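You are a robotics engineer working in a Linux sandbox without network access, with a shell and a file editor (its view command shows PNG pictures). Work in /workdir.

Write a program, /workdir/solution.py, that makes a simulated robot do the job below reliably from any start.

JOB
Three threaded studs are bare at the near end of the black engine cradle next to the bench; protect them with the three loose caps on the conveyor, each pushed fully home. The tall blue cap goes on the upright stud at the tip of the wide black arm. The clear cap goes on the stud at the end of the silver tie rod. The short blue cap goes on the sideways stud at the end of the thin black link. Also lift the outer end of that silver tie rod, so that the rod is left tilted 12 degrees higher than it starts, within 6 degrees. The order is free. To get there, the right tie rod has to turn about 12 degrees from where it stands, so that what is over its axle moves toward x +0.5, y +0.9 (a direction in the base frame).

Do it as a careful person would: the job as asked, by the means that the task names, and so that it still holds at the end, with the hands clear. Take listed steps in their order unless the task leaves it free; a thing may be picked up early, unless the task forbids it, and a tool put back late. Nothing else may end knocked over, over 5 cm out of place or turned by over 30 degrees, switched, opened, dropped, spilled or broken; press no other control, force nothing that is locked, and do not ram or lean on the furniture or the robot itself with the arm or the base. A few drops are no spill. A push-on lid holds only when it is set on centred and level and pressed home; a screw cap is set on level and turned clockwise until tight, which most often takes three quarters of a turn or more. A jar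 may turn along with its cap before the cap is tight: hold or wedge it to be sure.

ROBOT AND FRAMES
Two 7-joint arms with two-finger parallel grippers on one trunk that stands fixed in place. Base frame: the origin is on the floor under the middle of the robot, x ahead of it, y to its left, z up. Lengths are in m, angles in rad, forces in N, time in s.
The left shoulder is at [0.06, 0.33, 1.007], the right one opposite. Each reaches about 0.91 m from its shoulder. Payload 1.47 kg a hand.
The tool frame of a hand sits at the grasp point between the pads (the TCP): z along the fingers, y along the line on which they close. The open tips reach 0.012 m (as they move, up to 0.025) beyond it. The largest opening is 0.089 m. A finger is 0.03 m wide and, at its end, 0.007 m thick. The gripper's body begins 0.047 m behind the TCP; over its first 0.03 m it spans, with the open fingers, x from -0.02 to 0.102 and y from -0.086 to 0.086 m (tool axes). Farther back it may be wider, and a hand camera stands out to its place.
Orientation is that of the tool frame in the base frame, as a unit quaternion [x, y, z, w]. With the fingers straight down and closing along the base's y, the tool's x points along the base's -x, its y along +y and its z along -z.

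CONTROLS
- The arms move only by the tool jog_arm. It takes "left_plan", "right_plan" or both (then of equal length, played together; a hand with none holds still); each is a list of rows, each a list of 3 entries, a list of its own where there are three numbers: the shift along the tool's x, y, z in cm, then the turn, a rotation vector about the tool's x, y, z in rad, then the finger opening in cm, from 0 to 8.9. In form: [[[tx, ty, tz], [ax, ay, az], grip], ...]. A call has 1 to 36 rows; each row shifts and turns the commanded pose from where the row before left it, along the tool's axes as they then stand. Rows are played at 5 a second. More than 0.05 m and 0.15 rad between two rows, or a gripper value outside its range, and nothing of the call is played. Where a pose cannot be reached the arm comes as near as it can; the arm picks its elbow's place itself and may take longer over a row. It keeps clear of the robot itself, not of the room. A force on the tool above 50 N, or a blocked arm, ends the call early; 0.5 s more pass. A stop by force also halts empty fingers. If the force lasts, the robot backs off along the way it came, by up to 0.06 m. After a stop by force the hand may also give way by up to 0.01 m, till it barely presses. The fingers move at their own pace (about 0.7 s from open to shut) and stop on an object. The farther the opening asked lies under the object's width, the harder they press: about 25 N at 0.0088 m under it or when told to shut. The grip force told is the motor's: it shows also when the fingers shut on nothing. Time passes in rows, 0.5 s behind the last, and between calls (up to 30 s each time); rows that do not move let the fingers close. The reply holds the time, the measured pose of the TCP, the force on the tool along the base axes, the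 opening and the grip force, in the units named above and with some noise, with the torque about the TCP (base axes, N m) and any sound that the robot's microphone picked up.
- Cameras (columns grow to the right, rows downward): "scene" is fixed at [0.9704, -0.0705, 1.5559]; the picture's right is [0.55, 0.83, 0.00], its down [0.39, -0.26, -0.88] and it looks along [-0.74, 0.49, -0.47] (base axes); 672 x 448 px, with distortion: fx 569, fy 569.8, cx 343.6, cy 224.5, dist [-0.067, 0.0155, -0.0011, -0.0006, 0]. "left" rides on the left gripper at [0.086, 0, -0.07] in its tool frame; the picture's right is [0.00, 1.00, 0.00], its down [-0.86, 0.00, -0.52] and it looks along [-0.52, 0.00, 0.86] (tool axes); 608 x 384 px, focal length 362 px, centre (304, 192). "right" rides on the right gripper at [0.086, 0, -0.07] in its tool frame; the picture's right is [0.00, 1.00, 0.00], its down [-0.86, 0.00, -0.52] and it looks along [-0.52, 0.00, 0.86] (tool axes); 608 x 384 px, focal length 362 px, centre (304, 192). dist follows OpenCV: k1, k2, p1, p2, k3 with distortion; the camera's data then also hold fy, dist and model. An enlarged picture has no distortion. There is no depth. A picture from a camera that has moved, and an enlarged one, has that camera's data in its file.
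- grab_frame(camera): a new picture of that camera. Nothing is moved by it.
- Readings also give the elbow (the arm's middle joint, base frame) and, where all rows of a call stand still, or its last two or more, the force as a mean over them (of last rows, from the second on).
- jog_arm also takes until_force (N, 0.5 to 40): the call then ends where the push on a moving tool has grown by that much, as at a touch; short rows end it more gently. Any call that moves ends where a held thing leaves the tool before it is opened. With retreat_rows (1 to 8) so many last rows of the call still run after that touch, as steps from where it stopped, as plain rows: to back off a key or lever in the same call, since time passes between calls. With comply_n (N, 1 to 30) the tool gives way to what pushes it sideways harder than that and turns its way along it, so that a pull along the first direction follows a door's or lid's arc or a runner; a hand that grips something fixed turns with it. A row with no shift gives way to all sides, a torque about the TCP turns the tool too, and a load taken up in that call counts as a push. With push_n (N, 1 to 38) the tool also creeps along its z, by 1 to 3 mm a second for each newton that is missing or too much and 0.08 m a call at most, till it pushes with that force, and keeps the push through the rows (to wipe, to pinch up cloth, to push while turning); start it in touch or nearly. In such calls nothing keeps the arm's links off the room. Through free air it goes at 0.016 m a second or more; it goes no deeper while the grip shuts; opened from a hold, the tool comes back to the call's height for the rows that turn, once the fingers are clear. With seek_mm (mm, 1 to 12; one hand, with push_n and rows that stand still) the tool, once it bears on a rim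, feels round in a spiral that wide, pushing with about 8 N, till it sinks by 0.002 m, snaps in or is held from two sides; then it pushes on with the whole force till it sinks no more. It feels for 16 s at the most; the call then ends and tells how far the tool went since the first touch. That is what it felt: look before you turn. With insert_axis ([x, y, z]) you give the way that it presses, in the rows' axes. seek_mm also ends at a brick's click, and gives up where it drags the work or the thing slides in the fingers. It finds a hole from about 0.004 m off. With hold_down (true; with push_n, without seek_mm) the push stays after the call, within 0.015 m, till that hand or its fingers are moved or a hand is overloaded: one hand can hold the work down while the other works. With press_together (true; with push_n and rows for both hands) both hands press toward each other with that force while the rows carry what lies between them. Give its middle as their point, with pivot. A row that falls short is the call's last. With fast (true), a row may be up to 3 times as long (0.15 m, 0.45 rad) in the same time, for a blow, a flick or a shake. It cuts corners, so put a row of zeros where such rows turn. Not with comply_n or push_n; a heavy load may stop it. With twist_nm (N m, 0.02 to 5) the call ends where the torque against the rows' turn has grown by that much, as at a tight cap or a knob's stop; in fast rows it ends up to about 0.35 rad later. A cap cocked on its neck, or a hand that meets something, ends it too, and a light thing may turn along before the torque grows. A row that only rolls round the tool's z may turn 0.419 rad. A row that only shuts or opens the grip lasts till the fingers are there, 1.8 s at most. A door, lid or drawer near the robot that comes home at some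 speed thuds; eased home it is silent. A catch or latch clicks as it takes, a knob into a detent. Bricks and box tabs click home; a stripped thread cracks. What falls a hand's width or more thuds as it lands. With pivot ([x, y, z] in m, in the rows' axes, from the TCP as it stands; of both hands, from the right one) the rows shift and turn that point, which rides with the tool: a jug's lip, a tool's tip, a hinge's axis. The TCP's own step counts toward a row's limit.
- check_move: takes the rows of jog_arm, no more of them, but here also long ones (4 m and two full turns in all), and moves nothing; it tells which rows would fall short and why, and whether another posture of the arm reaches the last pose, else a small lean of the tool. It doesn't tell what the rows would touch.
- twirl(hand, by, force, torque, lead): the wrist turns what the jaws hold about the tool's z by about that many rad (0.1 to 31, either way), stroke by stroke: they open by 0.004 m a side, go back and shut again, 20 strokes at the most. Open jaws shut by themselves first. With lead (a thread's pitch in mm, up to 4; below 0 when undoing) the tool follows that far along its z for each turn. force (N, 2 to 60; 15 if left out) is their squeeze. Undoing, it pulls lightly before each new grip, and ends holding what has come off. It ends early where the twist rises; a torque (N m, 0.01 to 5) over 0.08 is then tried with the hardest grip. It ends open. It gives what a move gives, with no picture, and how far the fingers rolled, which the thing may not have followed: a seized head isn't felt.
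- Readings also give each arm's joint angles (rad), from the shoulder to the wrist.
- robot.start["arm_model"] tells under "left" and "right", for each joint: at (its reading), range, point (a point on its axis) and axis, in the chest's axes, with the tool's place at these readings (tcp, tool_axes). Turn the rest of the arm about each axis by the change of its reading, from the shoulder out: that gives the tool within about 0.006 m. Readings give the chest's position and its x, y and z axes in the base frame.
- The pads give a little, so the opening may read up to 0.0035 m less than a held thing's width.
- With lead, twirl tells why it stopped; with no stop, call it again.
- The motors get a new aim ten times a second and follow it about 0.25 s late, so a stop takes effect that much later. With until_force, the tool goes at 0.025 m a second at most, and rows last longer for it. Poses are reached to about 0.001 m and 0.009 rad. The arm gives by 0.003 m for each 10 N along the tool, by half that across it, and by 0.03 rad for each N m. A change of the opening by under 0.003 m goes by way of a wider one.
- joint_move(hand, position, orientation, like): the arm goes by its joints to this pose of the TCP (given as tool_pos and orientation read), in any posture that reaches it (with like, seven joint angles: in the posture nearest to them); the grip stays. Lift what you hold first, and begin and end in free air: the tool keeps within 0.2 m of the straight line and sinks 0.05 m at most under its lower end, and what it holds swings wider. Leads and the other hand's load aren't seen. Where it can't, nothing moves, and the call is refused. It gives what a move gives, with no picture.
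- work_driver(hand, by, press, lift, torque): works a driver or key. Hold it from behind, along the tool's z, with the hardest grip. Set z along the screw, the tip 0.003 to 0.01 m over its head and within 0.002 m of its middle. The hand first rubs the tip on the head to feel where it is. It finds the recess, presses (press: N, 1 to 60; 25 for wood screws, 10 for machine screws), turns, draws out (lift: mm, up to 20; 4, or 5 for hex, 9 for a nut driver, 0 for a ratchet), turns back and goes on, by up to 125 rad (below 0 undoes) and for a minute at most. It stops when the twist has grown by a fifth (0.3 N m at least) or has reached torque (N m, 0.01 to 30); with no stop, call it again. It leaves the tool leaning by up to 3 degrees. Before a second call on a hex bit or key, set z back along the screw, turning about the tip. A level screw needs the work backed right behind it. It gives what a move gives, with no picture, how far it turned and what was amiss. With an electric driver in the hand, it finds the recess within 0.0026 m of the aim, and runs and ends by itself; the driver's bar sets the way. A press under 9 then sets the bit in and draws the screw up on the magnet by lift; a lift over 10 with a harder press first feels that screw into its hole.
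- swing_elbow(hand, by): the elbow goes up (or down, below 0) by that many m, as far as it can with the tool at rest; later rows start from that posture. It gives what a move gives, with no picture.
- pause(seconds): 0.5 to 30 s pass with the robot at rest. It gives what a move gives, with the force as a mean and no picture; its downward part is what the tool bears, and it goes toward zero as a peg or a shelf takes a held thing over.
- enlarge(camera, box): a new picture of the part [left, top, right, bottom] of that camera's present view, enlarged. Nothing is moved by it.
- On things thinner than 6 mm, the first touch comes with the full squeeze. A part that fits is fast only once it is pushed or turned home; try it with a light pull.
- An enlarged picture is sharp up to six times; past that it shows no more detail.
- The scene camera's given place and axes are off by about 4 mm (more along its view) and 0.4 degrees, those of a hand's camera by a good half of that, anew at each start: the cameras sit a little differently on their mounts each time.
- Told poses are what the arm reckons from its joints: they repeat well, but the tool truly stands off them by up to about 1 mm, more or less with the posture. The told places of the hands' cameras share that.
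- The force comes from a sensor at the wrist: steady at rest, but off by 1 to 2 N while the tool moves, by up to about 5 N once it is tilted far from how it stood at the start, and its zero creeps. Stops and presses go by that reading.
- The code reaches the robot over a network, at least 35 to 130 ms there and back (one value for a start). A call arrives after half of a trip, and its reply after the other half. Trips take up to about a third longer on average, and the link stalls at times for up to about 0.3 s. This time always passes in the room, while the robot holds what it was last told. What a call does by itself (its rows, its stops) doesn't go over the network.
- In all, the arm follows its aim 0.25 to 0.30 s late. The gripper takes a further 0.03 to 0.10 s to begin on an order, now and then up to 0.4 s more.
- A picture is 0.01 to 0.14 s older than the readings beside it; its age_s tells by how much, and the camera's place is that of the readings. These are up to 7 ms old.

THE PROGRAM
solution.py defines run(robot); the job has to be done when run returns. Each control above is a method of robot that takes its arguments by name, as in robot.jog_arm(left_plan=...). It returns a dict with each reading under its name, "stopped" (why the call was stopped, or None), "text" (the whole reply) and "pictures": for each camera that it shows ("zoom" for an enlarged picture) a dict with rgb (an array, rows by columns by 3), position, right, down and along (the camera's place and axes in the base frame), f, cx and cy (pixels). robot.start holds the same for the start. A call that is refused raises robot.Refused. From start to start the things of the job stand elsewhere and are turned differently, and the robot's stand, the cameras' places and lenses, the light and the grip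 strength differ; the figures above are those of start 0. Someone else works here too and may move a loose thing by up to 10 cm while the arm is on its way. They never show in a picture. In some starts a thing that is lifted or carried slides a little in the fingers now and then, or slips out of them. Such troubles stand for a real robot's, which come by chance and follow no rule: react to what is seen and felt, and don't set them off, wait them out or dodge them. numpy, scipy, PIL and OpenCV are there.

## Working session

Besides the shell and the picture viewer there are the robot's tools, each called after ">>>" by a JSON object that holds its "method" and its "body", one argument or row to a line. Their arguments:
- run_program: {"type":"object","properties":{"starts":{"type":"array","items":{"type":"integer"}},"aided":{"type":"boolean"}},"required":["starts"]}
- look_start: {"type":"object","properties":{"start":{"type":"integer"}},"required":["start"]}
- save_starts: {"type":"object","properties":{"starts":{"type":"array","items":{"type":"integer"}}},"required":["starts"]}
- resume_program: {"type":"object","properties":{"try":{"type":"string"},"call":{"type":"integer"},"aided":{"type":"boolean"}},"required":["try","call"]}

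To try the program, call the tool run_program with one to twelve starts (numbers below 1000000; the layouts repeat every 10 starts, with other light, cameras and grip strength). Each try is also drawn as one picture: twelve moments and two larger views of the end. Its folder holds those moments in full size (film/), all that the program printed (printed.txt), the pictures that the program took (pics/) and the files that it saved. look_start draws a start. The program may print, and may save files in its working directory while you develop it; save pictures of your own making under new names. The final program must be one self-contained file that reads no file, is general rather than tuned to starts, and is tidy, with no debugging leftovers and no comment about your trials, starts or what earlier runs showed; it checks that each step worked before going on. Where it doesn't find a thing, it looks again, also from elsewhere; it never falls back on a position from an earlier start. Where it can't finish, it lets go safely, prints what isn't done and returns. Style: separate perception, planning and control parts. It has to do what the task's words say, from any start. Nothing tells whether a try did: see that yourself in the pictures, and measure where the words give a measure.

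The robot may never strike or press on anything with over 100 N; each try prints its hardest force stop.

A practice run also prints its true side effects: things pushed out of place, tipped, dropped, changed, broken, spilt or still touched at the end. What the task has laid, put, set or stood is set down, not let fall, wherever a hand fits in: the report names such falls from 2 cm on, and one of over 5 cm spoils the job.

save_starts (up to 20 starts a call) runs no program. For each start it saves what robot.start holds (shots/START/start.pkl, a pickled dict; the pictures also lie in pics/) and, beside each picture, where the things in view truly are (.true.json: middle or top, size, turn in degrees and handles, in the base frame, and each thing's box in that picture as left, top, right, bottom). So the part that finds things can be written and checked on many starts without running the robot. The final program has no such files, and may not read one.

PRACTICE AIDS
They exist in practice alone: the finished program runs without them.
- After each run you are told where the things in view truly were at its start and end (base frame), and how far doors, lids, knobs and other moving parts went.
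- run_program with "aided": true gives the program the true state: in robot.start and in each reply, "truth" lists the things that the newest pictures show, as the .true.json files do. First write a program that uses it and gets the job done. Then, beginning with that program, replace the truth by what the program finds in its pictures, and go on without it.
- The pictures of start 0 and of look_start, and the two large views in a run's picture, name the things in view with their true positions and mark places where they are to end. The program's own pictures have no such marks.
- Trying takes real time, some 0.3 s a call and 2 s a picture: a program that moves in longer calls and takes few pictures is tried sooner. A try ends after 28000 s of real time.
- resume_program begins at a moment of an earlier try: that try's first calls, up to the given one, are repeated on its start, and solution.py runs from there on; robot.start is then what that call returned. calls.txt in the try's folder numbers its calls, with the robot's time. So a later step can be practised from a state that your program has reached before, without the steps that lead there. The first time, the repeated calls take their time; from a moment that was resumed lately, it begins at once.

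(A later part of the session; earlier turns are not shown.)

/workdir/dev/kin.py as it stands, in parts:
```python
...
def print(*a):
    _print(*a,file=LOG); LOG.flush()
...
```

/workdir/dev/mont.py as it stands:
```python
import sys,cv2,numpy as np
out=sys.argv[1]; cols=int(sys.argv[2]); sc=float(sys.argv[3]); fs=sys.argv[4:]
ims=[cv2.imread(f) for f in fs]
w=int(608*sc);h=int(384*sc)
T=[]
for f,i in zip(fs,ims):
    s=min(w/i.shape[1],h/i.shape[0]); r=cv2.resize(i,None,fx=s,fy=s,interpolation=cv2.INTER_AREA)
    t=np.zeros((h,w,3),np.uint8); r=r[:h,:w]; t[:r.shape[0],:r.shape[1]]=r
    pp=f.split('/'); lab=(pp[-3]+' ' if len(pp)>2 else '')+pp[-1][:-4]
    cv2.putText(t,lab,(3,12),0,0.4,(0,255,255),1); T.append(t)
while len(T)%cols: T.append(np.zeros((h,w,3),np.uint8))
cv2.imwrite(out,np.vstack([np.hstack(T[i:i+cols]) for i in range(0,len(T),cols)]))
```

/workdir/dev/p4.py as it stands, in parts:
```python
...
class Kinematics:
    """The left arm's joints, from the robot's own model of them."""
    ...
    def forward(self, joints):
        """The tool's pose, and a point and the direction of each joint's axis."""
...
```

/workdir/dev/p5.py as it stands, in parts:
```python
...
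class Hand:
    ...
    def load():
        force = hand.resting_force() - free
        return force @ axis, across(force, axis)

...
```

View /tmp/m.png

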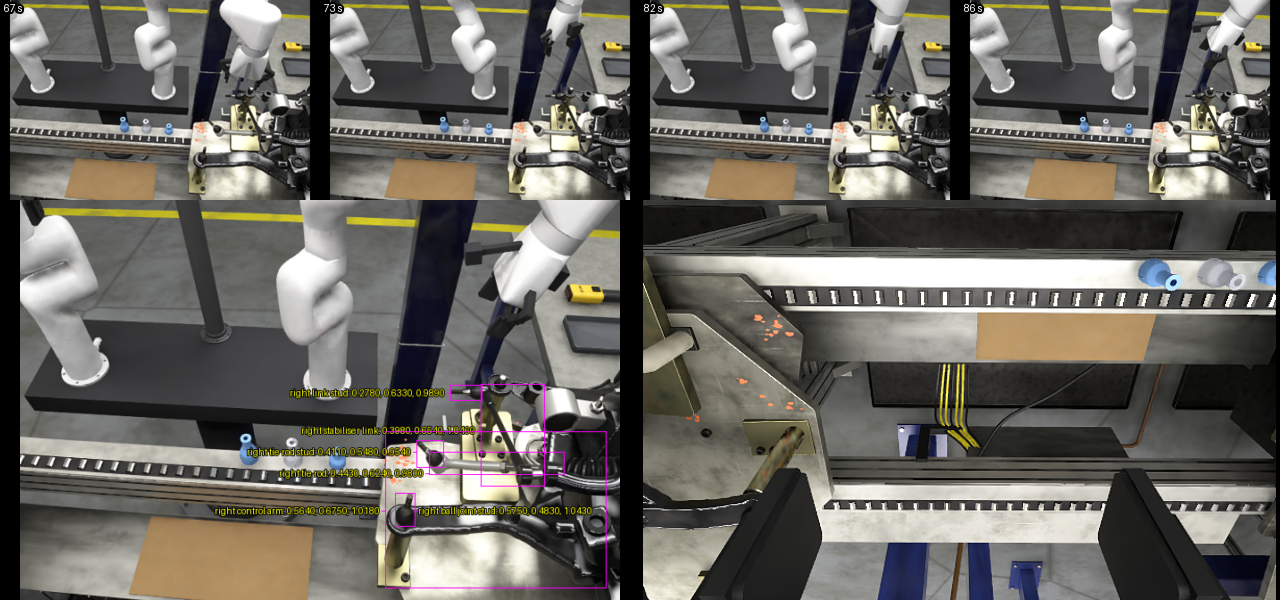

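```bash
cd /workdir; cat > /tmp/k.py <<'E'
exec(open('/workdir/dev/h1.py').read())
st=pickle.load(open('/workdir/shots/7/start.pkl','rb')); K=Kinematics(st)
t,p,a=K.forward(np.array([-0.9,0,-0.2,1.4,0.2,2.1,-2.6])); print(t.p); print(p)
for s in range(10):
    c=pickle.load(open(f'/workdir/shots/{s}/start.pkl','rb'))['pictures']['scene']; print(s,np.round(c['position'],2),np.round(c['along'],2))
E
python /tmp/k.py; python dev/mont.py /tmp/m.png 3 0.66 shots/{0,1,2,4,5,6}/pics/000_scene.png 2>&1 || ls shots/0 shots/0/pics
```

```text
[0.268  0.6289 1.1818]
[[0.0599 0.3303 1.0069]
 [0.0599 0.3303 1.0069]
 [0.0599 0.3303 1.2999]
 [0.0836 0.3771 1.2999]
 [0.2309 0.666  1.4345]
 [0.2309 0.666  1.4345]
 [0.2692 0.6877 1.3195]]
0 [ 0.97 -0.07  1.56] [-0.74  0.49 -0.47]
1 [1.01 0.28 1.69] [-0.73  0.1  -0.67]
2 [0.92 0.63 1.76] [-0.63 -0.22 -0.75]
3 [ 1.21 -0.12  1.84] [-0.72  0.38 -0.59]
4 [1.03 0.6  1.65] [-0.75 -0.21 -0.63]
5 [1.08 0.21 1.61] [-0.82  0.15 -0.54]
6 [ 0.85 -0.24  1.57] [-0.61  0.62 -0.49]
7 [0.93 0.38 1.76] [-0.62 -0.04 -0.78]
8 [0.99 0.75 1.56] [-0.76 -0.4  -0.51]
9 [1.11 0.5  1.57] [-0.84 -0.13 -0.52]
```

View /tmp/m.png

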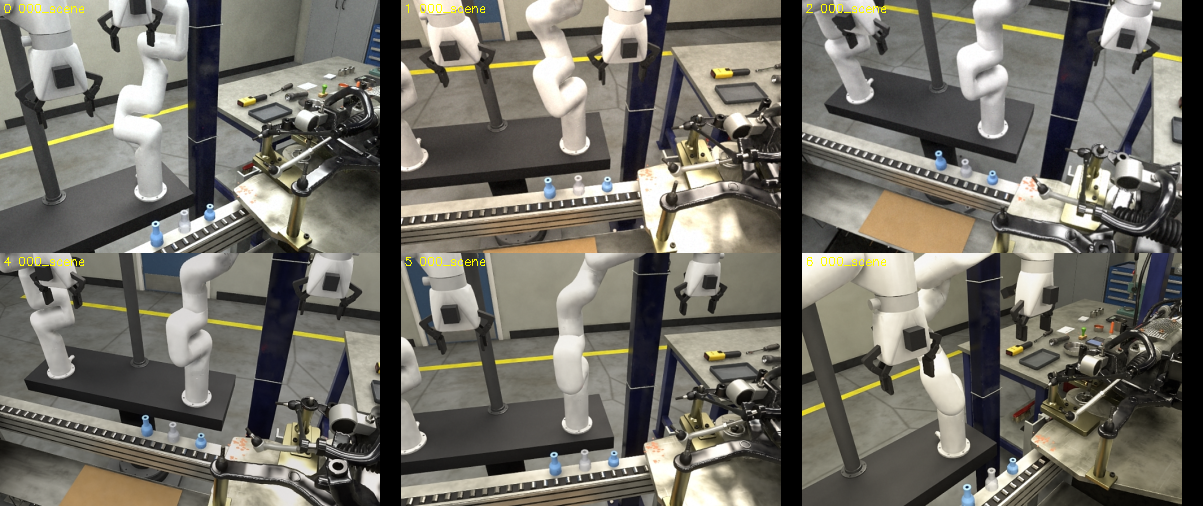

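```bash
cd /workdir; ls; ls dev; cat dev/build.sh; wc -l dev/p?.py; ls runs | tail -20
```

```text
dev
pics
runs
shots
solution.py
start0
Q.json
a1.py
a2.py
a3.py
brief.sh
build.sh
dbg.py
dv.py
e1.py
e2.py
e3.py
e4.py
e5.py
e6.py
e7.py
g1.py
g2.py
g3.py
g4.py
g5.py
g6.py
h1.py
h2.py
h3.py
kin.py
lib.py
log.txt
mk.sh
mont.py
ov.py
p0.py
p1.py
p2.py
p3.py
p4.py
p5.py
p6.py
shapes_try.py
sol_013.py
st.py
t1.py
x1.py
x2.py
#!/bin/bash
cd /workdir/dev; cat p0.py p1.py p2.py p3.py p4.py p5.py p6.py "$@" > /workdir/solution.py; python -c "import ast;ast.parse(open('/workdir/solution.py').read())"
  228 dev/p0.py
   90 dev/p1.py
  284 dev/p2.py
  158 dev/p3.py
  129 dev/p4.py
  192 dev/p5.py
  309 dev/p6.py
 1390 total
014_start4
014_start5
014_start6
014_start8
014_start9
015_start100
015_start101
015_start102
015_start103
015_start104
015_start105
015_start106
015_start107
015_start108
015_start109
016_start101
016_start104
016_start108
016_start7
016_start9
```

```bash
cd /workdir; cat dev/p0.py dev/p1.py
```

```text
"""Cap the three bare studs of the engine cradle and raise the end of its tie rod.

The left hand does the work; the right one is moved out of its way.

    models       shapes and dimensions of the caps, the cradle's near end and the hand
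    perception   fits the models' outlines to pictures of the left hand's camera
    planning     chooses views, grasps and paths that the arm reaches and that are clear
    control      guarded moves, picking, pushing on and lifting
    the job      the order of the steps, with their checks and second tries

Lengths are in m and places in the base frame, unless a comment says otherwise.
"""

import itertools
from dataclasses import dataclass, field, replace
from types import SimpleNamespace

import cv2
import numpy as np
from scipy.spatial.distance import cdist
from scipy.spatial.transform import Rotation

MM = 0.001
UP = np.array([0.0, 0.0, 1.0])


# ======================================================================================
# Geometry
# ======================================================================================

def unit(v):
    v = np.asarray(v, float)
    return v / np.linalg.norm(v, axis=-1, keepdims=True)


def across(v, axis):
    """The part of v that is at right angles to the unit vector axis."""
    return v - np.multiply.outer(v @ axis, axis)


def rotation(rotvec):
    return cv2.Rodrigues(np.asarray(rotvec, float))[0]


def rotvec(matrix):
    return Rotation.from_matrix(matrix).as_rotvec()


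def angle_between(a, b):
    return np.arctan2(np.linalg.norm(np.cross(a, b)), a @ b)


def direction(azimuth, elevation=0.0):
    return np.array([np.cos(azimuth) * np.cos(elevation), np.sin(azimuth) * np.cos(elevation),
                     np.sin(elevation)])


def frame(z, x_hint):
    """Axes (as columns) with the given z, and x as near to the hint as it can be."""
    z = unit(z)
    x = unit(across(np.asarray(x_hint, float), z))
    return np.column_stack([x, np.cross(z, x), z])


def grid(low, high, step):
    """The points of a regular grid between two corners."""
    ticks = [np.arange(a, b + step / 2, step) for a, b in zip(low, high)]
    return np.stack(np.meshgrid(*ticks, indexing="ij"), -1).reshape(-1, 3)


@dataclass(frozen=True, eq=False)
class Pose:
    """A rigid placement: origin p and axes R (columns)."""
    p: np.ndarray = field(default_factory=lambda: np.zeros(3))
    R: np.ndarray = field(default_factory=lambda: np.eye(3))

    @staticmethod
    def turn(point, turn_vector):
        """The rotation by turn_vector about a point."""
        R = rotation(turn_vector)
        return Pose(point - R @ point, R)

    def __matmul__(self, other):
        return Pose(self.p + self.R @ other.p, self.R @ other.R)

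    def apply(self, points):
        return points @ self.R.T + self.p

    def inverse(self):
        return Pose(-self.R.T @ self.p, self.R.T)

    def shifted(self, shift):
        return Pose(self.p + shift, self.R)


class Shape:
    """A solid of revolution, from its (height, radius) corners in mm.

    rims are the circles that show as edges from every side; blind is the range of
    heights whose outline is of no use because it runs into another part.
    """

    def __init__(self, corners, rims=(), blind=(0, 0)):
        self.corners = np.array(corners, float) * MM
        self.rims = np.array(rims, float).reshape(-1, 2) * MM
        self.blind = np.array(blind, float) * MM
        self.length = self.corners[-1, 0]
        self.middle = (self.corners[0, 0] + self.length) / 2
        self.width = self.corners[:, 1].max()

    def radius(self, height):
        return np.interp(height, *self.corners.T, left=0.0, right=0.0)


@dataclass(frozen=True, eq=False)
class Solid:
    """A shape at a place: height 0 lies at origin, and heights grow along axis."""
    shape: Shape
    origin: np.ndarray
    axis: np.ndarray

    def at(self, height):
        return self.origin + np.multiply.outer(height, self.axis)

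    @property
    def centre(self):
        return self.at(self.shape.middle)

    @property
    def tip(self):
        return self.at(self.shape.length)

    def moved(self, pose):
        return replace(self, origin=pose.apply(self.origin), axis=pose.R @ self.axis)

    def shifted(self, shift):
        return replace(self, origin=self.origin + shift)

    def surface(self):
        """Points spread over the solid's side."""
        heights = np.linspace(self.shape.corners[0, 0], self.shape.length, 12)
        axes = frame(self.axis, np.eye(3)[np.argmin(np.abs(self.axis))])
        ring = np.array([axes @ direction(a) for a in np.arange(16) * np.pi / 8])
        return (self.at(heights)[:, None] + self.shape.radius(heights)[:, None, None] * ring).reshape(-1, 3)

    def hides(self, points, eye):
        """Which of the points lie behind this solid, seen from the eye."""
        rays = unit(eye - points)
        reach = np.clip(((self.centre - points) * rays).sum(1), 0.0, None)
        span = self.shape.length - self.shape.middle + self.shape.width
        steps = np.clip(reach[:, None] + np.linspace(-span, span, 48), MM, None)
        local = points[:, None] + rays[:, None] * steps[..., None] - self.origin
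        height = local @ self.axis
        radial = np.sqrt(np.clip((local ** 2).sum(-1) - height ** 2, 0.0, None))
        return (radial < self.shape.radius(height) - 0.3 * MM).any(1)

    def outline(self, eye, spacing):
        """Points on the edges that are seen from the eye, with their tangents."""
        to_eye = eye - self.origin
        eye_height, eye_radius = to_eye @ self.axis, np.linalg.norm(across(to_eye, self.axis)) + 1e-9
        near = across(to_eye, self.axis) / eye_radius
        side = np.cross(self.axis, near)
        corners = self.shape.corners
        closed = np.vstack([[corners[0, 0], 0.0], corners, [corners[-1, 0], 0.0]])
        points, tangents = [], []

        def ring(angles):
            return np.outer(np.cos(angles), near) + np.outer(np.sin(angles), side)

        def faces_eye(a, b, angles):
            dh, dr = b - a
            return dh * (eye_radius * np.cos(angles) - a[1]) > dr * (eye_height - a[0])

        def circle(radius):
            count = max(6, int(2 * np.pi * radius / spacing))
            return (np.arange(count) + 0.5) * 2 * np.pi / count

        def add_arc(height, radius, angles):
            points.append(self.at(height) + radius * ring(angles))
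            tangents.append(ring(angles + np.pi / 2))

        for (h0, r0), (h1, r1) in zip(corners[:-1], corners[1:]):
            if h1 - h0 < MM:
                continue
            slope = (r1 - r0) / (h1 - h0)
            cosine = (r0 + slope * (eye_height - h0)) / eye_radius
            if abs(cosine) >= 1:
                continue
            count = max(1, round(np.hypot(h1 - h0, r1 - r0) / spacing))
            heights = h0 + (np.arange(count) + 0.5) / count * (h1 - h0)
            for outward in ring(np.arccos(cosine) * np.array([1.0, -1.0])):
                points.append(self.at(heights) + np.outer(r0 + slope * (heights - h0), outward))
                tangents.append(np.tile(unit(self.axis + slope * outward), (count, 1)))
        for before, corner, after in zip(closed[:-2], closed[1:-1], closed[2:]):
            if not (np.abs(self.shape.rims - corner).sum(1) < 1e-6).any():
                angles = circle(corner[1])
                add_arc(*corner, angles[faces_eye(before, corner, angles) != faces_eye(corner, after, angles)])
        for height, radius in self.shape.rims:
            add_arc(height, radius, circle(radius))

        points, tangents = np.vstack(points), np.vstack(tangents)
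        height = (points - self.origin) @ self.axis
        keep = ~self.hides(points, eye) & ~((height > self.shape.blind[0]) & (height < self.shape.blind[1]))
        return points[keep], tangents[keep]


@dataclass(frozen=True, eq=False)
class Block:
    """A box between two corners, in the axes of a pose."""
    low: np.ndarray
    high: np.ndarray
    pose: Pose = field(default_factory=Pose)

    def moved(self, pose):
        return replace(self, pose=pose @ self.pose)

    def distance(self, points):
        local = self.pose.inverse().apply(points)
        return np.linalg.norm(local - np.clip(local, self.low, self.high), axis=-1)

    def hides(self, points, eye):
        """Which of the points lie behind this block, seen from the eye."""
        start, ends = (self.pose.inverse().apply(p) for p in (eye, points))
        crossings = (np.array([self.low, self.high]) - start)[:, None] / (ends - start + 1e-12)
        entry, leave = crossings.min(0).max(1), crossings.max(0).min(1)
        return (entry < np.minimum(leave, 1)) & (leave > 0)


# ======================================================================================
# Models
# ======================================================================================

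def stud_shape(boot, taper, thread, housing=()):
    """A joint's stud. Height 0 is where the mouth of its cap lies when the cap is home."""
    length, radius = thread
    corners = [*housing, *boot, (boot[-1][0], taper[0]), (taper[1], taper[2]), (taper[1], radius), thread]
    return Shape(corners, rims=[(boot[-1][0], taper[0]), (length, radius)], blind=(0, 0) if housing else (-1, 1))


def cap_shape(body, flange, hole):
    """A cap, from its mouth at height 0 to the flange round the hole in its top."""
    return Shape([*body, (body[-1][0], flange[1]), flange], rims=[body[0], flange, (flange[0], hole)])


def part(shape, origin, axis):
    return Solid(shape, np.array(origin) * MM, unit(axis))


# The cradle's own frame: the origin is the seat of the upright stud, z is up.
STUDS = {
    "arm": part(stud_shape([(0, 14.1), (4.4, 14.6), (14.3, 12.9), (20.4, 7.6)], (6.6, 33.8, 5.3), (70, 4.6)),
                (0, 0, 0), UP),
    "rod": part(stud_shape([(-2.6, 13.9), (6, 14.8), (13.6, 13), (21, 7.3)], (7, 34.6, 4.6), (54.5, 4.6),
                           housing=[(-19.2, 17.6), (-18.3, 18.5), (-2.6, 18.5)]),
                (-161.1, 74.8, -81.9), (-0.209, -0.694, 0.689)),
    "link": part(stud_shape([(-0.5, 14.1), (5.6, 14.7), (14.2, 12.5), (20.2, 7.4)], (7.1, 34, 4.4), (57.6, 4.4),
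                            housing=[(-16.3, 10), (-9, 14.2), (-0.5, 14.2)]),
                 (-295.5, 163.6, -36.4), (-0.077, -0.985, -0.151)),
}
ROD = part(Shape([(20, 8.75), (120, 8.75)], blind=(0, 30)), (-159.5, 81.3, -87.6), (0.350, 0.791, 0.502))
LINK = part(Shape([(15, 9.4), (60, 6.9), (60, 5.2), (200, 5.2)], blind=(0, 20)),
            (-295.4, 170.6, -34.5), (0.907, 0.004, 0.420))
ROD_HINGE = np.array([-70, 262, 50]) * MM
ROD_HINGE_AXIS = unit([-0.88, 0.48, 0.0])       # a positive turn lifts the outer end
PALLET = (np.array([-290, -80, -250]) * MM, np.array([60, 100, -205]) * MM)   # corners of its near end
FREE_HEIGHT = 0.17                              # from here up the hand passes over the near end


@dataclass(frozen=True, eq=False)
class Cap:
    """A cap, its stud, and how the hand holds it by the flange."""
    name: str
    shape: Shape
    blue: bool
    stud: str
    lean: float         # of the tool against the cap's axis, toward the camera's side
    depth: float        # of the cap's top along the tool's z
    camera_side: tuple  # where the camera has room at the stud, in the cradle's axes

    @property
    def hold(self):
        """How the cap is meant to lie in the tool's frame."""
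        axis = np.array([np.sin(self.lean), 0.0, -np.cos(self.lean)])
        return Solid(self.shape, self.depth * UP - axis * self.shape.length, axis)


TALL = Cap("tall blue cap", cap_shape([(0, 20.1), (27.5, 19), (34.3, 16.7), (42.7, 10.2), (74.3, 10)], (78, 11.9), 4.5),
           True, "arm", 0.0, -5 * MM, (1, 0, 0))
CLEAR = Cap("clear cap", cap_shape([(0, 21.2), (24.8, 20), (31.8, 17), (41, 10.5), (68.1, 10.2)], (72, 12.4), 5),
            False, "rod", 0.0, -5 * MM, (0.48, 0.88, 1))
SHORT = Cap("short blue cap", cap_shape([(0, 19.4), (16.9, 18), (22, 15), (29, 9.5), (45.3, 9.5)], (48, 11.3), 4.4),
            True, "link", 0.87, 13 * MM, (0, 0, -1))
CAPS = (TALL, CLEAR, SHORT)

CAMERA_IN_TOOL = Pose(np.array([0.086, 0.0, -0.07]), frame([-0.518, 0.0, 0.8555], [0.0, 1.0, 0.0]))
WIDE_OPEN = 0.089
PICK_OPENING = 0.05


def finger_blocks(opening):
    """The two fingers in the tool's frame. Their tips draw back as they open."""
    reach = 0.0246 - 0.0126 * (opening / WIDE_OPEN) ** 2
    blocks = []
    for front, back, thickness in [(0, 12, 7), (12, 30, 12), (30, 45, 20), (45, 75, 34)]:
        for side in (1, -1):
            inner, outer = side * opening / 2, side * (opening / 2 + thickness * MM)
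            blocks.append(Block(np.array([-0.015, min(inner, outer), reach - back * MM]),
                                np.array([0.015, max(inner, outer), reach - front * MM])))
    return blocks


def hand_blocks(opening):
    """The fingers, the gripper's body with its camera, and the wrist, in the tool's frame."""
    return [*finger_blocks(opening),
            Block(np.array([-0.02, -0.086, -0.077]), np.array([0.102, 0.086, -0.047])),
            Block(np.array([-0.05, -0.086, -0.25]), np.array([0.11, 0.086, -0.077]))]
```

```bash
cd /workdir; cat dev/p2.py
```

```text
# ======================================================================================
# Perception: pictures, edges and fits
# ======================================================================================

EDGE_LEVEL = 0.035      # the step in tone, per pixel, at which an edge counts half
EDGE_BINS = 12
BLUE = 0.15             # the excess of blue over red that parts the blue caps from the clear one
OUTLINE_SPACING = 1.5 * MM
CLUTTER = 0.8           # how much edges of other directions count against an edge
MOUNT_SPREAD = np.r_[[1.5 * MM] * 3, [np.radians(0.15)] * 3]
VIEW_SPREAD = 0.4 * MM  # how far the arm's reckoning of one view may be off


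def blue_votes(rgb):
    """For each pixel 1 if it is bluer than the room's greys, -1 if it isn't, and 0 for glare."""
    blueness = (rgb[..., 2] - rgb[..., 0]) / (rgb[..., 2] + rgb[..., 0] + 0.01)
    brightness = rgb.min(2)
    low, high = np.percentile(brightness, [45, 90])
    grey = np.median(blueness[(brightness >= low) & (brightness <= high)])
    votes = np.clip((blueness - grey - BLUE) / 0.04, -1, 1)
    return np.where((rgb[..., 2] > 0.92) & (votes < 0), 0, votes)


class View:
    """One picture, with the place that the robot told for its camera and what blocks its sight."""

    def __init__(self, picture, masks=()):
        self.masks = list(masks)
        axes = np.column_stack([picture["right"], picture["down"], picture["along"]])
        self.told = Pose(np.array(picture["position"], float), Rotation.from_matrix(axes).as_matrix())
        self.focal = picture["f"]
        self.centre = np.array([picture["cx"], picture["cy"]]) - 0.5
        rgb = cv2.GaussianBlur(np.asarray(picture["rgb"], np.float32) / 255, (0, 0), 1.0)
        self.size = np.array(rgb.shape[1::-1])
        self.tone = np.log(rgb + 0.12)
        self.blue = blue_votes(rgb)

    def project(self, camera, points):
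        """Pixels and depths of points, for the camera at the given pose."""
        local = (points - camera.p) @ camera.R
        depth = np.maximum(local[..., 2], 0.01)
        return self.centre + self.focal * local[..., :2] / depth[..., None], depth

    def normals(self, camera, points, tangents):
        """The picture's directions across the edges at these points."""
        along = unit(self.project(camera, points + MM * tangents)[0] - self.project(camera, points)[0])
        return np.stack([-along[..., 1], along[..., 0]], -1)

    def contains(self, pixels, border=3):
        return ((pixels >= border) & (pixels <= self.size - 1 - border)).all(-1)

    def edge_profiles(self, pixels, normals, reach):
        """Edge strength (0 to 1) along each normal, from -reach to reach pixels."""
        offsets, strip = np.arange(-reach - 1, reach + 2), np.arange(-3, 4)
        along = np.stack([normals[:, 1], -normals[:, 0]], -1)
        samples = (pixels[:, None, None] + offsets[:, None, None] * normals[:, None, None]
                   + strip[:, None] * along[:, None, None]).astype(np.float32)
        tones = cv2.remap(self.tone, samples.reshape(len(pixels), -1, 2), None, cv2.INTER_LINEAR,
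                          borderMode=cv2.BORDER_REPLICATE).reshape(*samples.shape[:3], 3).mean(2)
        step = np.sqrt(((tones[:, 2:] - tones[:, :-2]) ** 2).mean(-1)) / 2
        return step / (step + EDGE_LEVEL)

    def edge_map(self, tolerance):
        """For each direction of edge, how clearly one stands out within so many pixels."""
        gx, gy = (cv2.Sobel(self.tone, cv2.CV_32F, dx, 1 - dx, scale=1 / 8) for dx in (1, 0))
        xx, yy, xy = (cv2.GaussianBlur(product.mean(2), (0, 0), 0.8) for product in (gx * gx, gy * gy, gx * gy))
        step, doubled = np.sqrt(xx + yy), np.arctan2(2 * xy, xx - yy)
        disc = cv2.getStructuringElement(cv2.MORPH_ELLIPSE, (2 * max(1, round(tolerance)) + 1,) * 2)
        maps = []
        for k in range(EDGE_BINS):
            aligned = np.clip(np.cos(doubled - 2 * np.pi * k / EDGE_BINS), 0, 1) ** 2
            maps.append(cv2.dilate(aligned * step / (step + EDGE_LEVEL / 2), disc))
        maps = np.array([cv2.GaussianBlur(m, (0, 0), tolerance / 2) for m in maps], np.float32)
        maps -= CLUTTER * maps.mean(0)
        maps[:, [0, -1]] = maps[:, :, [0, -1]] = 0
        return maps


@dataclass
class Edges:
    """The edges that one view shows for an outline."""
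    points: np.ndarray      # on the model
    ways: np.ndarray        # unit directions across the edge and the line of sight
    misses: np.ndarray      # how far along those the picture's edge lies
    strengths: np.ndarray
    support: float          # the share of the outline that the picture confirms
    length: float           # of the outline, where lines that run together count once


def match_edges(view, camera, points, tangents, slack, slide=0.0):
    """Find the picture's edge within slack of each outline point.

    With slide, the whole outline is first shifted in the picture, by up to that much,
    to where it meets the most edges. Returns None if the outline is not in view.
    """
    pixels, depth = view.project(camera, points)
    seen = view.contains(pixels)
    if seen.sum() < 12:
        return None
    points, tangents, pixels, depth = points[seen], tangents[seen], pixels[seen], depth[seen]
    normals = view.normals(camera, points, tangents)
    scale = view.focal / depth.mean()
    slack, slide = max(slack * scale, 1.5), slide * scale
    reach = int(np.ceil(slide + 2 * slack)) + 1
    strength = view.edge_profiles(pixels, normals, reach)
    offsets, rows = np.arange(-reach, reach + 1), np.arange(len(points))
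    peaks = strength * (strength >= cv2.dilate(strength, np.ones((1, 3), np.uint8)))
    peaks[:, [0, -1]] = 0

    expected = np.zeros(len(points))
    if slide >= 1:
        blurred = cv2.GaussianBlur(peaks, (0, 0), sigmaX=slack / 2, sigmaY=0.01)
        shifts = np.mgrid[-slide:slide:31j, -slide:slide:31j].reshape(2, -1).T
        shifts = shifts[np.linalg.norm(shifts, axis=1) <= slide]
        scores = blurred[rows, np.rint(shifts @ normals.T).astype(int) + reach].sum(1)
        expected = normals @ shifts[np.argmax(scores)]

    rating = peaks * np.exp(-((offsets - expected[:, None]) / slack) ** 2)
    best = np.clip(np.argmax(rating, 1), 1, 2 * reach - 1)
    low, top, high = (strength[rows, best + k] for k in (-1, 0, 1))
    found = offsets[best] + np.clip((high - low) / (2 * np.maximum(2 * top - low - high, 1e-6)), -0.5, 0.5)
    top = np.where(np.abs(found - expected) < 1.5 * slack, top, 0.0)
    ways = np.column_stack([normals, -(normals * (pixels - view.centre)).sum(1) / view.focal])
    length = np.linalg.norm(ways, axis=1)
    confirmed = np.clip(top / 0.4, 0, 1) * np.exp(-(found / max(0.8 * MM * scale, 1.2)) ** 2)
    shares = 1 / np.exp(-cdist(pixels, pixels, "sqeuclidean") / (OUTLINE_SPACING * scale) ** 2).sum(1)
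    return Edges(points, (ways / length[:, None]) @ camera.R.T, found * depth / view.focal / length, top,
                 np.average(confirmed, weights=shares), shares.sum() * OUTLINE_SPACING * np.sqrt(np.pi))


@dataclass
class Body:
    """Solids that move as one in a fit, with the views that show them.

    shift and turn tell how far from the given place they may plausibly be, along and
    about the columns of axes; the turn is about pivot.
    """
    solids: list
    views: list
    shift: object = 10 * MM
    turn: object = np.radians(3)
    pivot: np.ndarray = None
    axes: np.ndarray = field(default_factory=lambda: np.eye(3))
    motion: Pose = field(default_factory=Pose)
    edges: list = field(default_factory=list)

    def __post_init__(self):
        if self.pivot is None:
            self.pivot = self.solids[0].centre

    @property
    def fitted(self):
        return self.solids[0].moved(self.motion)

    @property
    def support(self):
        return float(np.mean([edges.support for edges in self.edges])) if self.edges else 0.0

    @property
    def evidence(self):
        """The length of outline that the pictures confirm, less a part of what they don't."""
        return sum(edges.length * (edges.support - 0.3) for edges in self.edges)

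    def outline(self, view, eye):
        return joint_outline([s.moved(self.motion) for s in self.solids], eye, OUTLINE_SPACING, view.masks)


def joint_outline(solids, eye, spacing, masks=()):
    """The outline of several solids, less what they and the masks hide of each other."""
    points, tangents = [], []
    for solid in solids:
        p, t = solid.outline(eye, spacing)
        for other in [*solids, *masks]:
            if other is not solid:
                keep = ~other.hides(p, eye)
                p, t = p[keep], t[keep]
        points.append(p)
        tangents.append(t)
    return np.vstack(points), np.vstack(tangents)


class Camera:
    """The hand's camera. mount is how it truly sits off the place that the robot tells."""

    def __init__(self):
        self.mount = Pose()

    def pose(self, view):
        return view.told @ self.mount

    def blue_area(self, solid, view):
        """The solid angle of the solid's silhouette that is blue in the view, less the one that is not."""
        camera, reach = self.pose(view), solid.shape.length
        plane = Pose(solid.centre, frame(solid.centre - camera.p, camera.R[:, 0]))
        points = plane.apply(grid([-0.7 * reach, -0.7 * reach, 0], [0.7 * reach, 0.7 * reach, 0], OUTLINE_SPACING))
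        points = points[solid.hides(points + unit(points - camera.p) * reach, camera.p)]
        for mask in view.masks:
            points = points[~mask.hides(points, camera.p)]
        pixels = view.project(camera, points)[0]
        columns, rows = np.rint(pixels[view.contains(pixels)]).astype(int).T
        return view.blue[rows, columns].sum() * (OUTLINE_SPACING / np.linalg.norm(solid.centre - camera.p)) ** 2

    def scan(self, solids, views, turns, shifts, tolerance, count):
        """The best few motions of the solids, out of each turn followed by each shift."""
        middle = np.mean([solid.centre for solid in solids], 0)
        cells = np.unique((shifts - shifts.min(0)) // 0.18, axis=0, return_inverse=True)[1].ravel()
        scores = np.zeros((len(turns), len(shifts)))
        for view in views:
            camera = self.pose(view)
            distance = np.linalg.norm(middle + shifts.mean(0) - camera.p)
            maps = view.edge_map(tolerance * view.focal / distance)
            for (i, turn), cell in itertools.product(enumerate(turns), range(cells.max() + 1)):
                chosen = shifts[cells == cell]
                placed = [solid.moved(turn.shifted(chosen.mean(0))) for solid in solids]
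                points, tangents = joint_outline(placed, camera.p, 2 * tolerance)
                normals = view.normals(camera, points, tangents)
                bins = np.rint(np.arctan2(normals[:, 1], normals[:, 0]) / np.pi * EDGE_BINS).astype(int) % EDGE_BINS
                local = ((points - chosen.mean(0) - camera.p) @ camera.R).astype(np.float32)
                steps = (chosen @ camera.R).astype(np.float32).T.copy()
                total = np.zeros(len(chosen), np.float32)
                for point, k in zip(local, bins):
                    x, y, depth = steps + point[:, None]
                    scale = np.float32(view.focal) / np.maximum(depth, 0.01)
                    u, v = (np.clip(c * scale + np.float32(centre + 0.5), 0, size - 1).astype(np.int32)
                            for c, centre, size in zip((x, y), view.centre, view.size))
                    total += maps[k, v, u]
                scores[i, cells == cell] += total / len(points)
        best = []
        for _ in range(count):
            i, j = np.unravel_index(np.argmax(scores), scores.shape)
            if np.isfinite(scores[i, j]):
                best.append(turns[i].shifted(shifts[j]))
            scores[:, np.linalg.norm(shifts - shifts[j], axis=1) < 4 * tolerance] = -np.inf
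        return best

    def fit(self, bodies, slide=6 * MM, calibrate=False):
        """Move the bodies (and, with calibrate, the mount) till outlines and edges agree."""
        views = list(dict.fromkeys(v for body in bodies for v in body.views))
        spreads = [MOUNT_SPREAD if calibrate else np.full(6, 1e-9)]
        spreads += [np.r_[np.broadcast_to(b.shift, 3), np.broadcast_to(b.turn, 3)] + 1e-9 for b in bodies]
        spreads += [np.full(6, VIEW_SPREAD if len(views) > 1 else 1e-9) * [1, 1, 1, 2, 2, 2] for _ in views]
        spread = np.concatenate(spreads)
        state = np.zeros((len(spreads), 6))
        mount = self.mount

        def small_pose(row):
            return Pose(row[:3], rotation(row[3:]))

        for slack, slide_now in [(2 * MM, slide), (1.5 * MM, slide / 2), (1.2 * MM, 0), (MM, 0), (0.8 * MM, 0),
                                 (0.8 * MM, 0)]:
            blocks, misses, weights = [], [], []
            for i, body in enumerate(bodies):
                body.edges = []
                for view in body.views:
                    k = 1 + len(bodies) + views.index(view)
                    camera = self.pose(view) @ small_pose(state[k])
                    edges = match_edges(view, camera, *body.outline(view, camera.p), slack, slide_now)
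                    if edges is None:
                        continue
                    body.edges.append(edges)
                    block = np.zeros((len(edges.points), *state.shape))
                    lever = np.cross(edges.points - body.motion.apply(body.pivot), edges.ways)
                    block[:, 1 + i] = np.hstack([edges.ways @ body.axes, lever @ body.axes])
                    lever = np.cross(edges.points - camera.p, edges.ways)
                    block[:, 0] = block[:, k] = -np.hstack([edges.ways @ camera.R, lever @ camera.R])
                    blocks.append(block.reshape(len(block), -1))
                    misses.append(edges.misses)
                    weights.append(edges.strengths ** 2 / (0.6 * MM) ** 2)
            if not blocks:
                break
            jacobian, miss, weight = np.vstack(blocks) * spread, np.concatenate(misses), np.concatenate(weights)
            step, trust = np.zeros(len(spread)), np.ones(len(miss))
            for _ in range(6):
                weighted = jacobian.T * (weight * trust)
                step = np.linalg.solve(weighted @ jacobian + np.eye(len(spread)),
                                       weighted @ miss - state.ravel() / spread)
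                trust = 1 / (1 + ((miss - jacobian @ step) / (slack / 2)) ** 2) ** 2
            state += (step * spread).reshape(state.shape)
            self.mount = mount @ small_pose(state[0])
            for body, row in zip(bodies, state[1:]):
                body.motion = Pose.turn(body.pivot, body.axes @ row[3:]).shifted(body.axes @ row[:3])
        return bodies
```

```bash
cd /workdir; cat dev/p3.py
```

```text
# ======================================================================================
# Perception: the cradle and the caps
# ======================================================================================

SEEN_FAR = 0.42     # the support at which a fit to far views is worth a closer look
SEEN = 0.5          # the support at which a fit to near views is trusted
BLUE_WORTH = 5.0    # the length of outline that a unit solid angle of blue counts for


class Cradle:
    """The cradle's near end, as it has been seen."""

    def __init__(self, pose):
        self.pose = pose
        self.studs = {name: stud.moved(pose) for name, stud in STUDS.items()}
        self.rod = ROD.moved(pose)
        self.hinge, self.hinge_axis = pose.apply(ROD_HINGE), pose.R @ ROD_HINGE_AXIS
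        self.rod_start = self.studs["rod"].origin

    @property
    def heading(self):
        return rotvec(self.pose.R)[2]

    @property
    def rod_lift(self):
        """The angle by which the rod's outer end stands higher than it did at the start."""
        return self.hinge_angle(self.rod_start, self.studs["rod"].origin)

    def hinge_angle(self, before, after):
        """The turn about the rod's hinge from one point to another."""
        before, after = (across(point - self.hinge, self.hinge_axis) for point in (before, after))
        return np.arctan2(np.cross(before, after) @ self.hinge_axis, before @ after)

    def rod_turn(self, angle):
        return Pose.turn(self.hinge, self.hinge_axis * angle)

    def move_rod(self, motion):
        self.rod = self.rod.moved(motion)
        self.studs["rod"] = self.studs["rod"].moved(motion)

    def seated(self, cap):
        """The cap as it lies when it is home."""
        stud = self.studs[cap.stud]
        return Solid(cap.shape, stud.origin, stud.axis)


def locate_cradle(camera, views, around):
    """The cradle, roughly, from far views of the room round a point; None if it isn't there."""
    parts = [*STUDS.values(), ROD, LINK]
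    middle = np.mean([p.centre for p in parts], 0)
    turns = [Pose.turn(middle, UP * angle) for angle in np.radians(np.arange(-24, 25, 3))]
    extent = np.array([0.16, 0.16, 0.08])
    found = []
    for pose in camera.scan(parts, views, turns, grid(around - extent, around + extent, 8 * MM) - middle, 4 * MM, 4):
        body = Body([p.moved(pose) for p in parts], views, turn=[0, 0, 0.05], pivot=pose.apply(middle))
        camera.fit([body])
        found.append((body.support, body.motion @ pose))
    support, pose = max(found, key=lambda pair: pair[0])
    return Cradle(pose) if support > SEEN_FAR - 0.07 else None


def measure_cradle(camera, rough, views):
    """The cradle, from near views of each stud, which also calibrate the camera; None if in doubt."""
    bodies = {name: Body([stud], views[name]) for name, stud in rough.studs.items()}
    camera.mount = Pose()
    camera.fit(list(bodies.values()), slide=12 * MM, calibrate=True)
    if min(body.support for body in bodies.values()) < SEEN:
        return None
    studs = {name: body.fitted for name, body in bodies.items()}
    model, seen = STUDS["link"].origin, studs["link"].origin - studs["arm"].origin
    heading = np.arctan2(np.cross(model, seen)[2], model[:2] @ seen[:2])
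    cradle = Cradle(Pose(studs["arm"].origin, rotation(UP * heading)))
    if np.linalg.norm(cradle.studs["link"].origin - studs["link"].origin) > 5 * MM:
        return None
    cradle.studs["rod"] = studs["rod"]
    cradle.rod = cradle.rod.moved(cradle.rod_turn(cradle.rod_lift))
    cradle.studs, cradle.rod_start = studs, studs["rod"].origin
    return cradle


def measure_rod(camera, cradle, views, cap=None):
    """Update the tie rod's place from near views; tells whether it was seen. cap is the one on its stud."""
    solids = [cradle.studs["rod"], cradle.rod] + ([cradle.seated(cap)] if cap else [])
    found = []
    for turn in (cradle.rod_turn(angle) for angle in np.radians([0, -2, 2, -4, 4, -6, -8, -10])):
        body = Body([solid.moved(turn) for solid in solids], views, shift=MM, turn=[0.004, 0.004, 0.03],
                    pivot=cradle.hinge, axes=frame(cradle.hinge_axis, UP))
        camera.fit([body])
        found.append((body.support, body.motion @ turn))
        if body.support > SEEN + 0.15:
            break
    support, motion = max(found, key=lambda pair: pair[0])
    if support > SEEN:
        cradle.move_rod(motion)
    return support > SEEN


def best_cap_fit(camera, cap, bodies, least):
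    """Fit each body; the best of those that have the cap's colour and support enough, if any."""
    matches = []
    for body in bodies:
        camera.fit([body])
        blue = sum(camera.blue_area(body.fitted, view) for view in body.views)
        if body.support > least and (blue > 0) == cap.blue:
            matches.append((body.evidence + BLUE_WORTH * max(blue, 0.0), body.fitted))
    return max(matches, key=lambda pair: pair[0])[1] if matches else None


def locate_standing_cap(camera, cap, views, low, high):
    """The cap, standing on its mouth between two corners; None if it isn't seen."""
    solid = Solid(cap.shape, np.zeros(3), UP)
    places = camera.scan([solid], views, [Pose()], grid(low, high, 5 * MM), 3 * MM, 10)
    return best_cap_fit(camera, cap, [Body([solid.moved(place)], views, turn=0) for place in places], SEEN_FAR + 0.05)


def confirm_cap(camera, cap, solid, view):
    """The cap, from one near view of the place where it was last seen; None if it isn't there."""
    nudges = camera.scan([solid], [view], [Pose()], grid([-0.016, -0.016, 0], [0.016, 0.016, 0], 2 * MM), 1.5 * MM, 2)
    bodies = [Body([solid.moved(nudge)], [view], shift=[5 * MM, 5 * MM, 1.5 * MM], turn=0) for nudge in nudges]
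    return best_cap_fit(camera, cap, bodies, SEEN)


def measure_held_cap(camera, cap, held, tool, view):
    """How the cap lies in the fingers, in the tool's frame, given how it lay last; None if it isn't seen.

    Seen end on, a tilted cap looks much like a farther one, so the best of a wide search
    is tried again at other tilts, and at the distance at which the cap was gripped.
    """
    def tilts(solid, degrees):
        return [Pose.turn(solid.tip, tool.R[:, 1] * angle) for angle in np.radians(degrees)]

    def best_fit(guesses):
        bodies = [Body([guess], [view], shift=[3 * MM, 0.5 * MM, 3 * MM], turn=np.radians([1.5, 4, 1.5]),
                       pivot=guess.tip, axes=tool.R) for guess in guesses]
        return best_cap_fit(camera, cap, bodies, SEEN - 0.1)

    last, gripped = held.moved(tool), cap.hold.moved(tool)
    slides = grid([-0.012, 0, -0.012], [0.012, 0, 0.014], 2 * MM) @ tool.R.T
    motions = camera.scan([last], [view], tilts(last, range(-36, 37, 3)), slides, 1.2 * MM, 4)
    rough = best_fit([last, *map(last.moved, motions)])
    if rough is None:
        return None
    sight = unit(rough.tip - camera.pose(view).p)
    nearer = rough.shifted(sight * ((gripped.tip - rough.tip) @ sight))
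    fine = best_fit([rough, *map(nearer.moved, tilts(nearer, range(-15, 16, 5)))])
    return (fine or rough).moved(tool.inverse())


def locate_cap_on_stud(camera, cap, cradle, views):
    """The cap, anywhere along its stud; None if it isn't seen there."""
    home = cradle.seated(cap)
    slides = np.outer(np.arange(0, 46, 1.5) * MM, home.axis)
    guesses = [home] + [home.moved(motion) for motion in camera.scan([home], views, [Pose()], slides, 1.5 * MM, 2)]
    bodies = [Body([guess], views, shift=[MM, MM, 5 * MM], turn=np.radians(1.5), axes=frame(home.axis, [1, 0, 0]))
              for guess in guesses]
    return best_cap_fit(camera, cap, bodies, SEEN)
```

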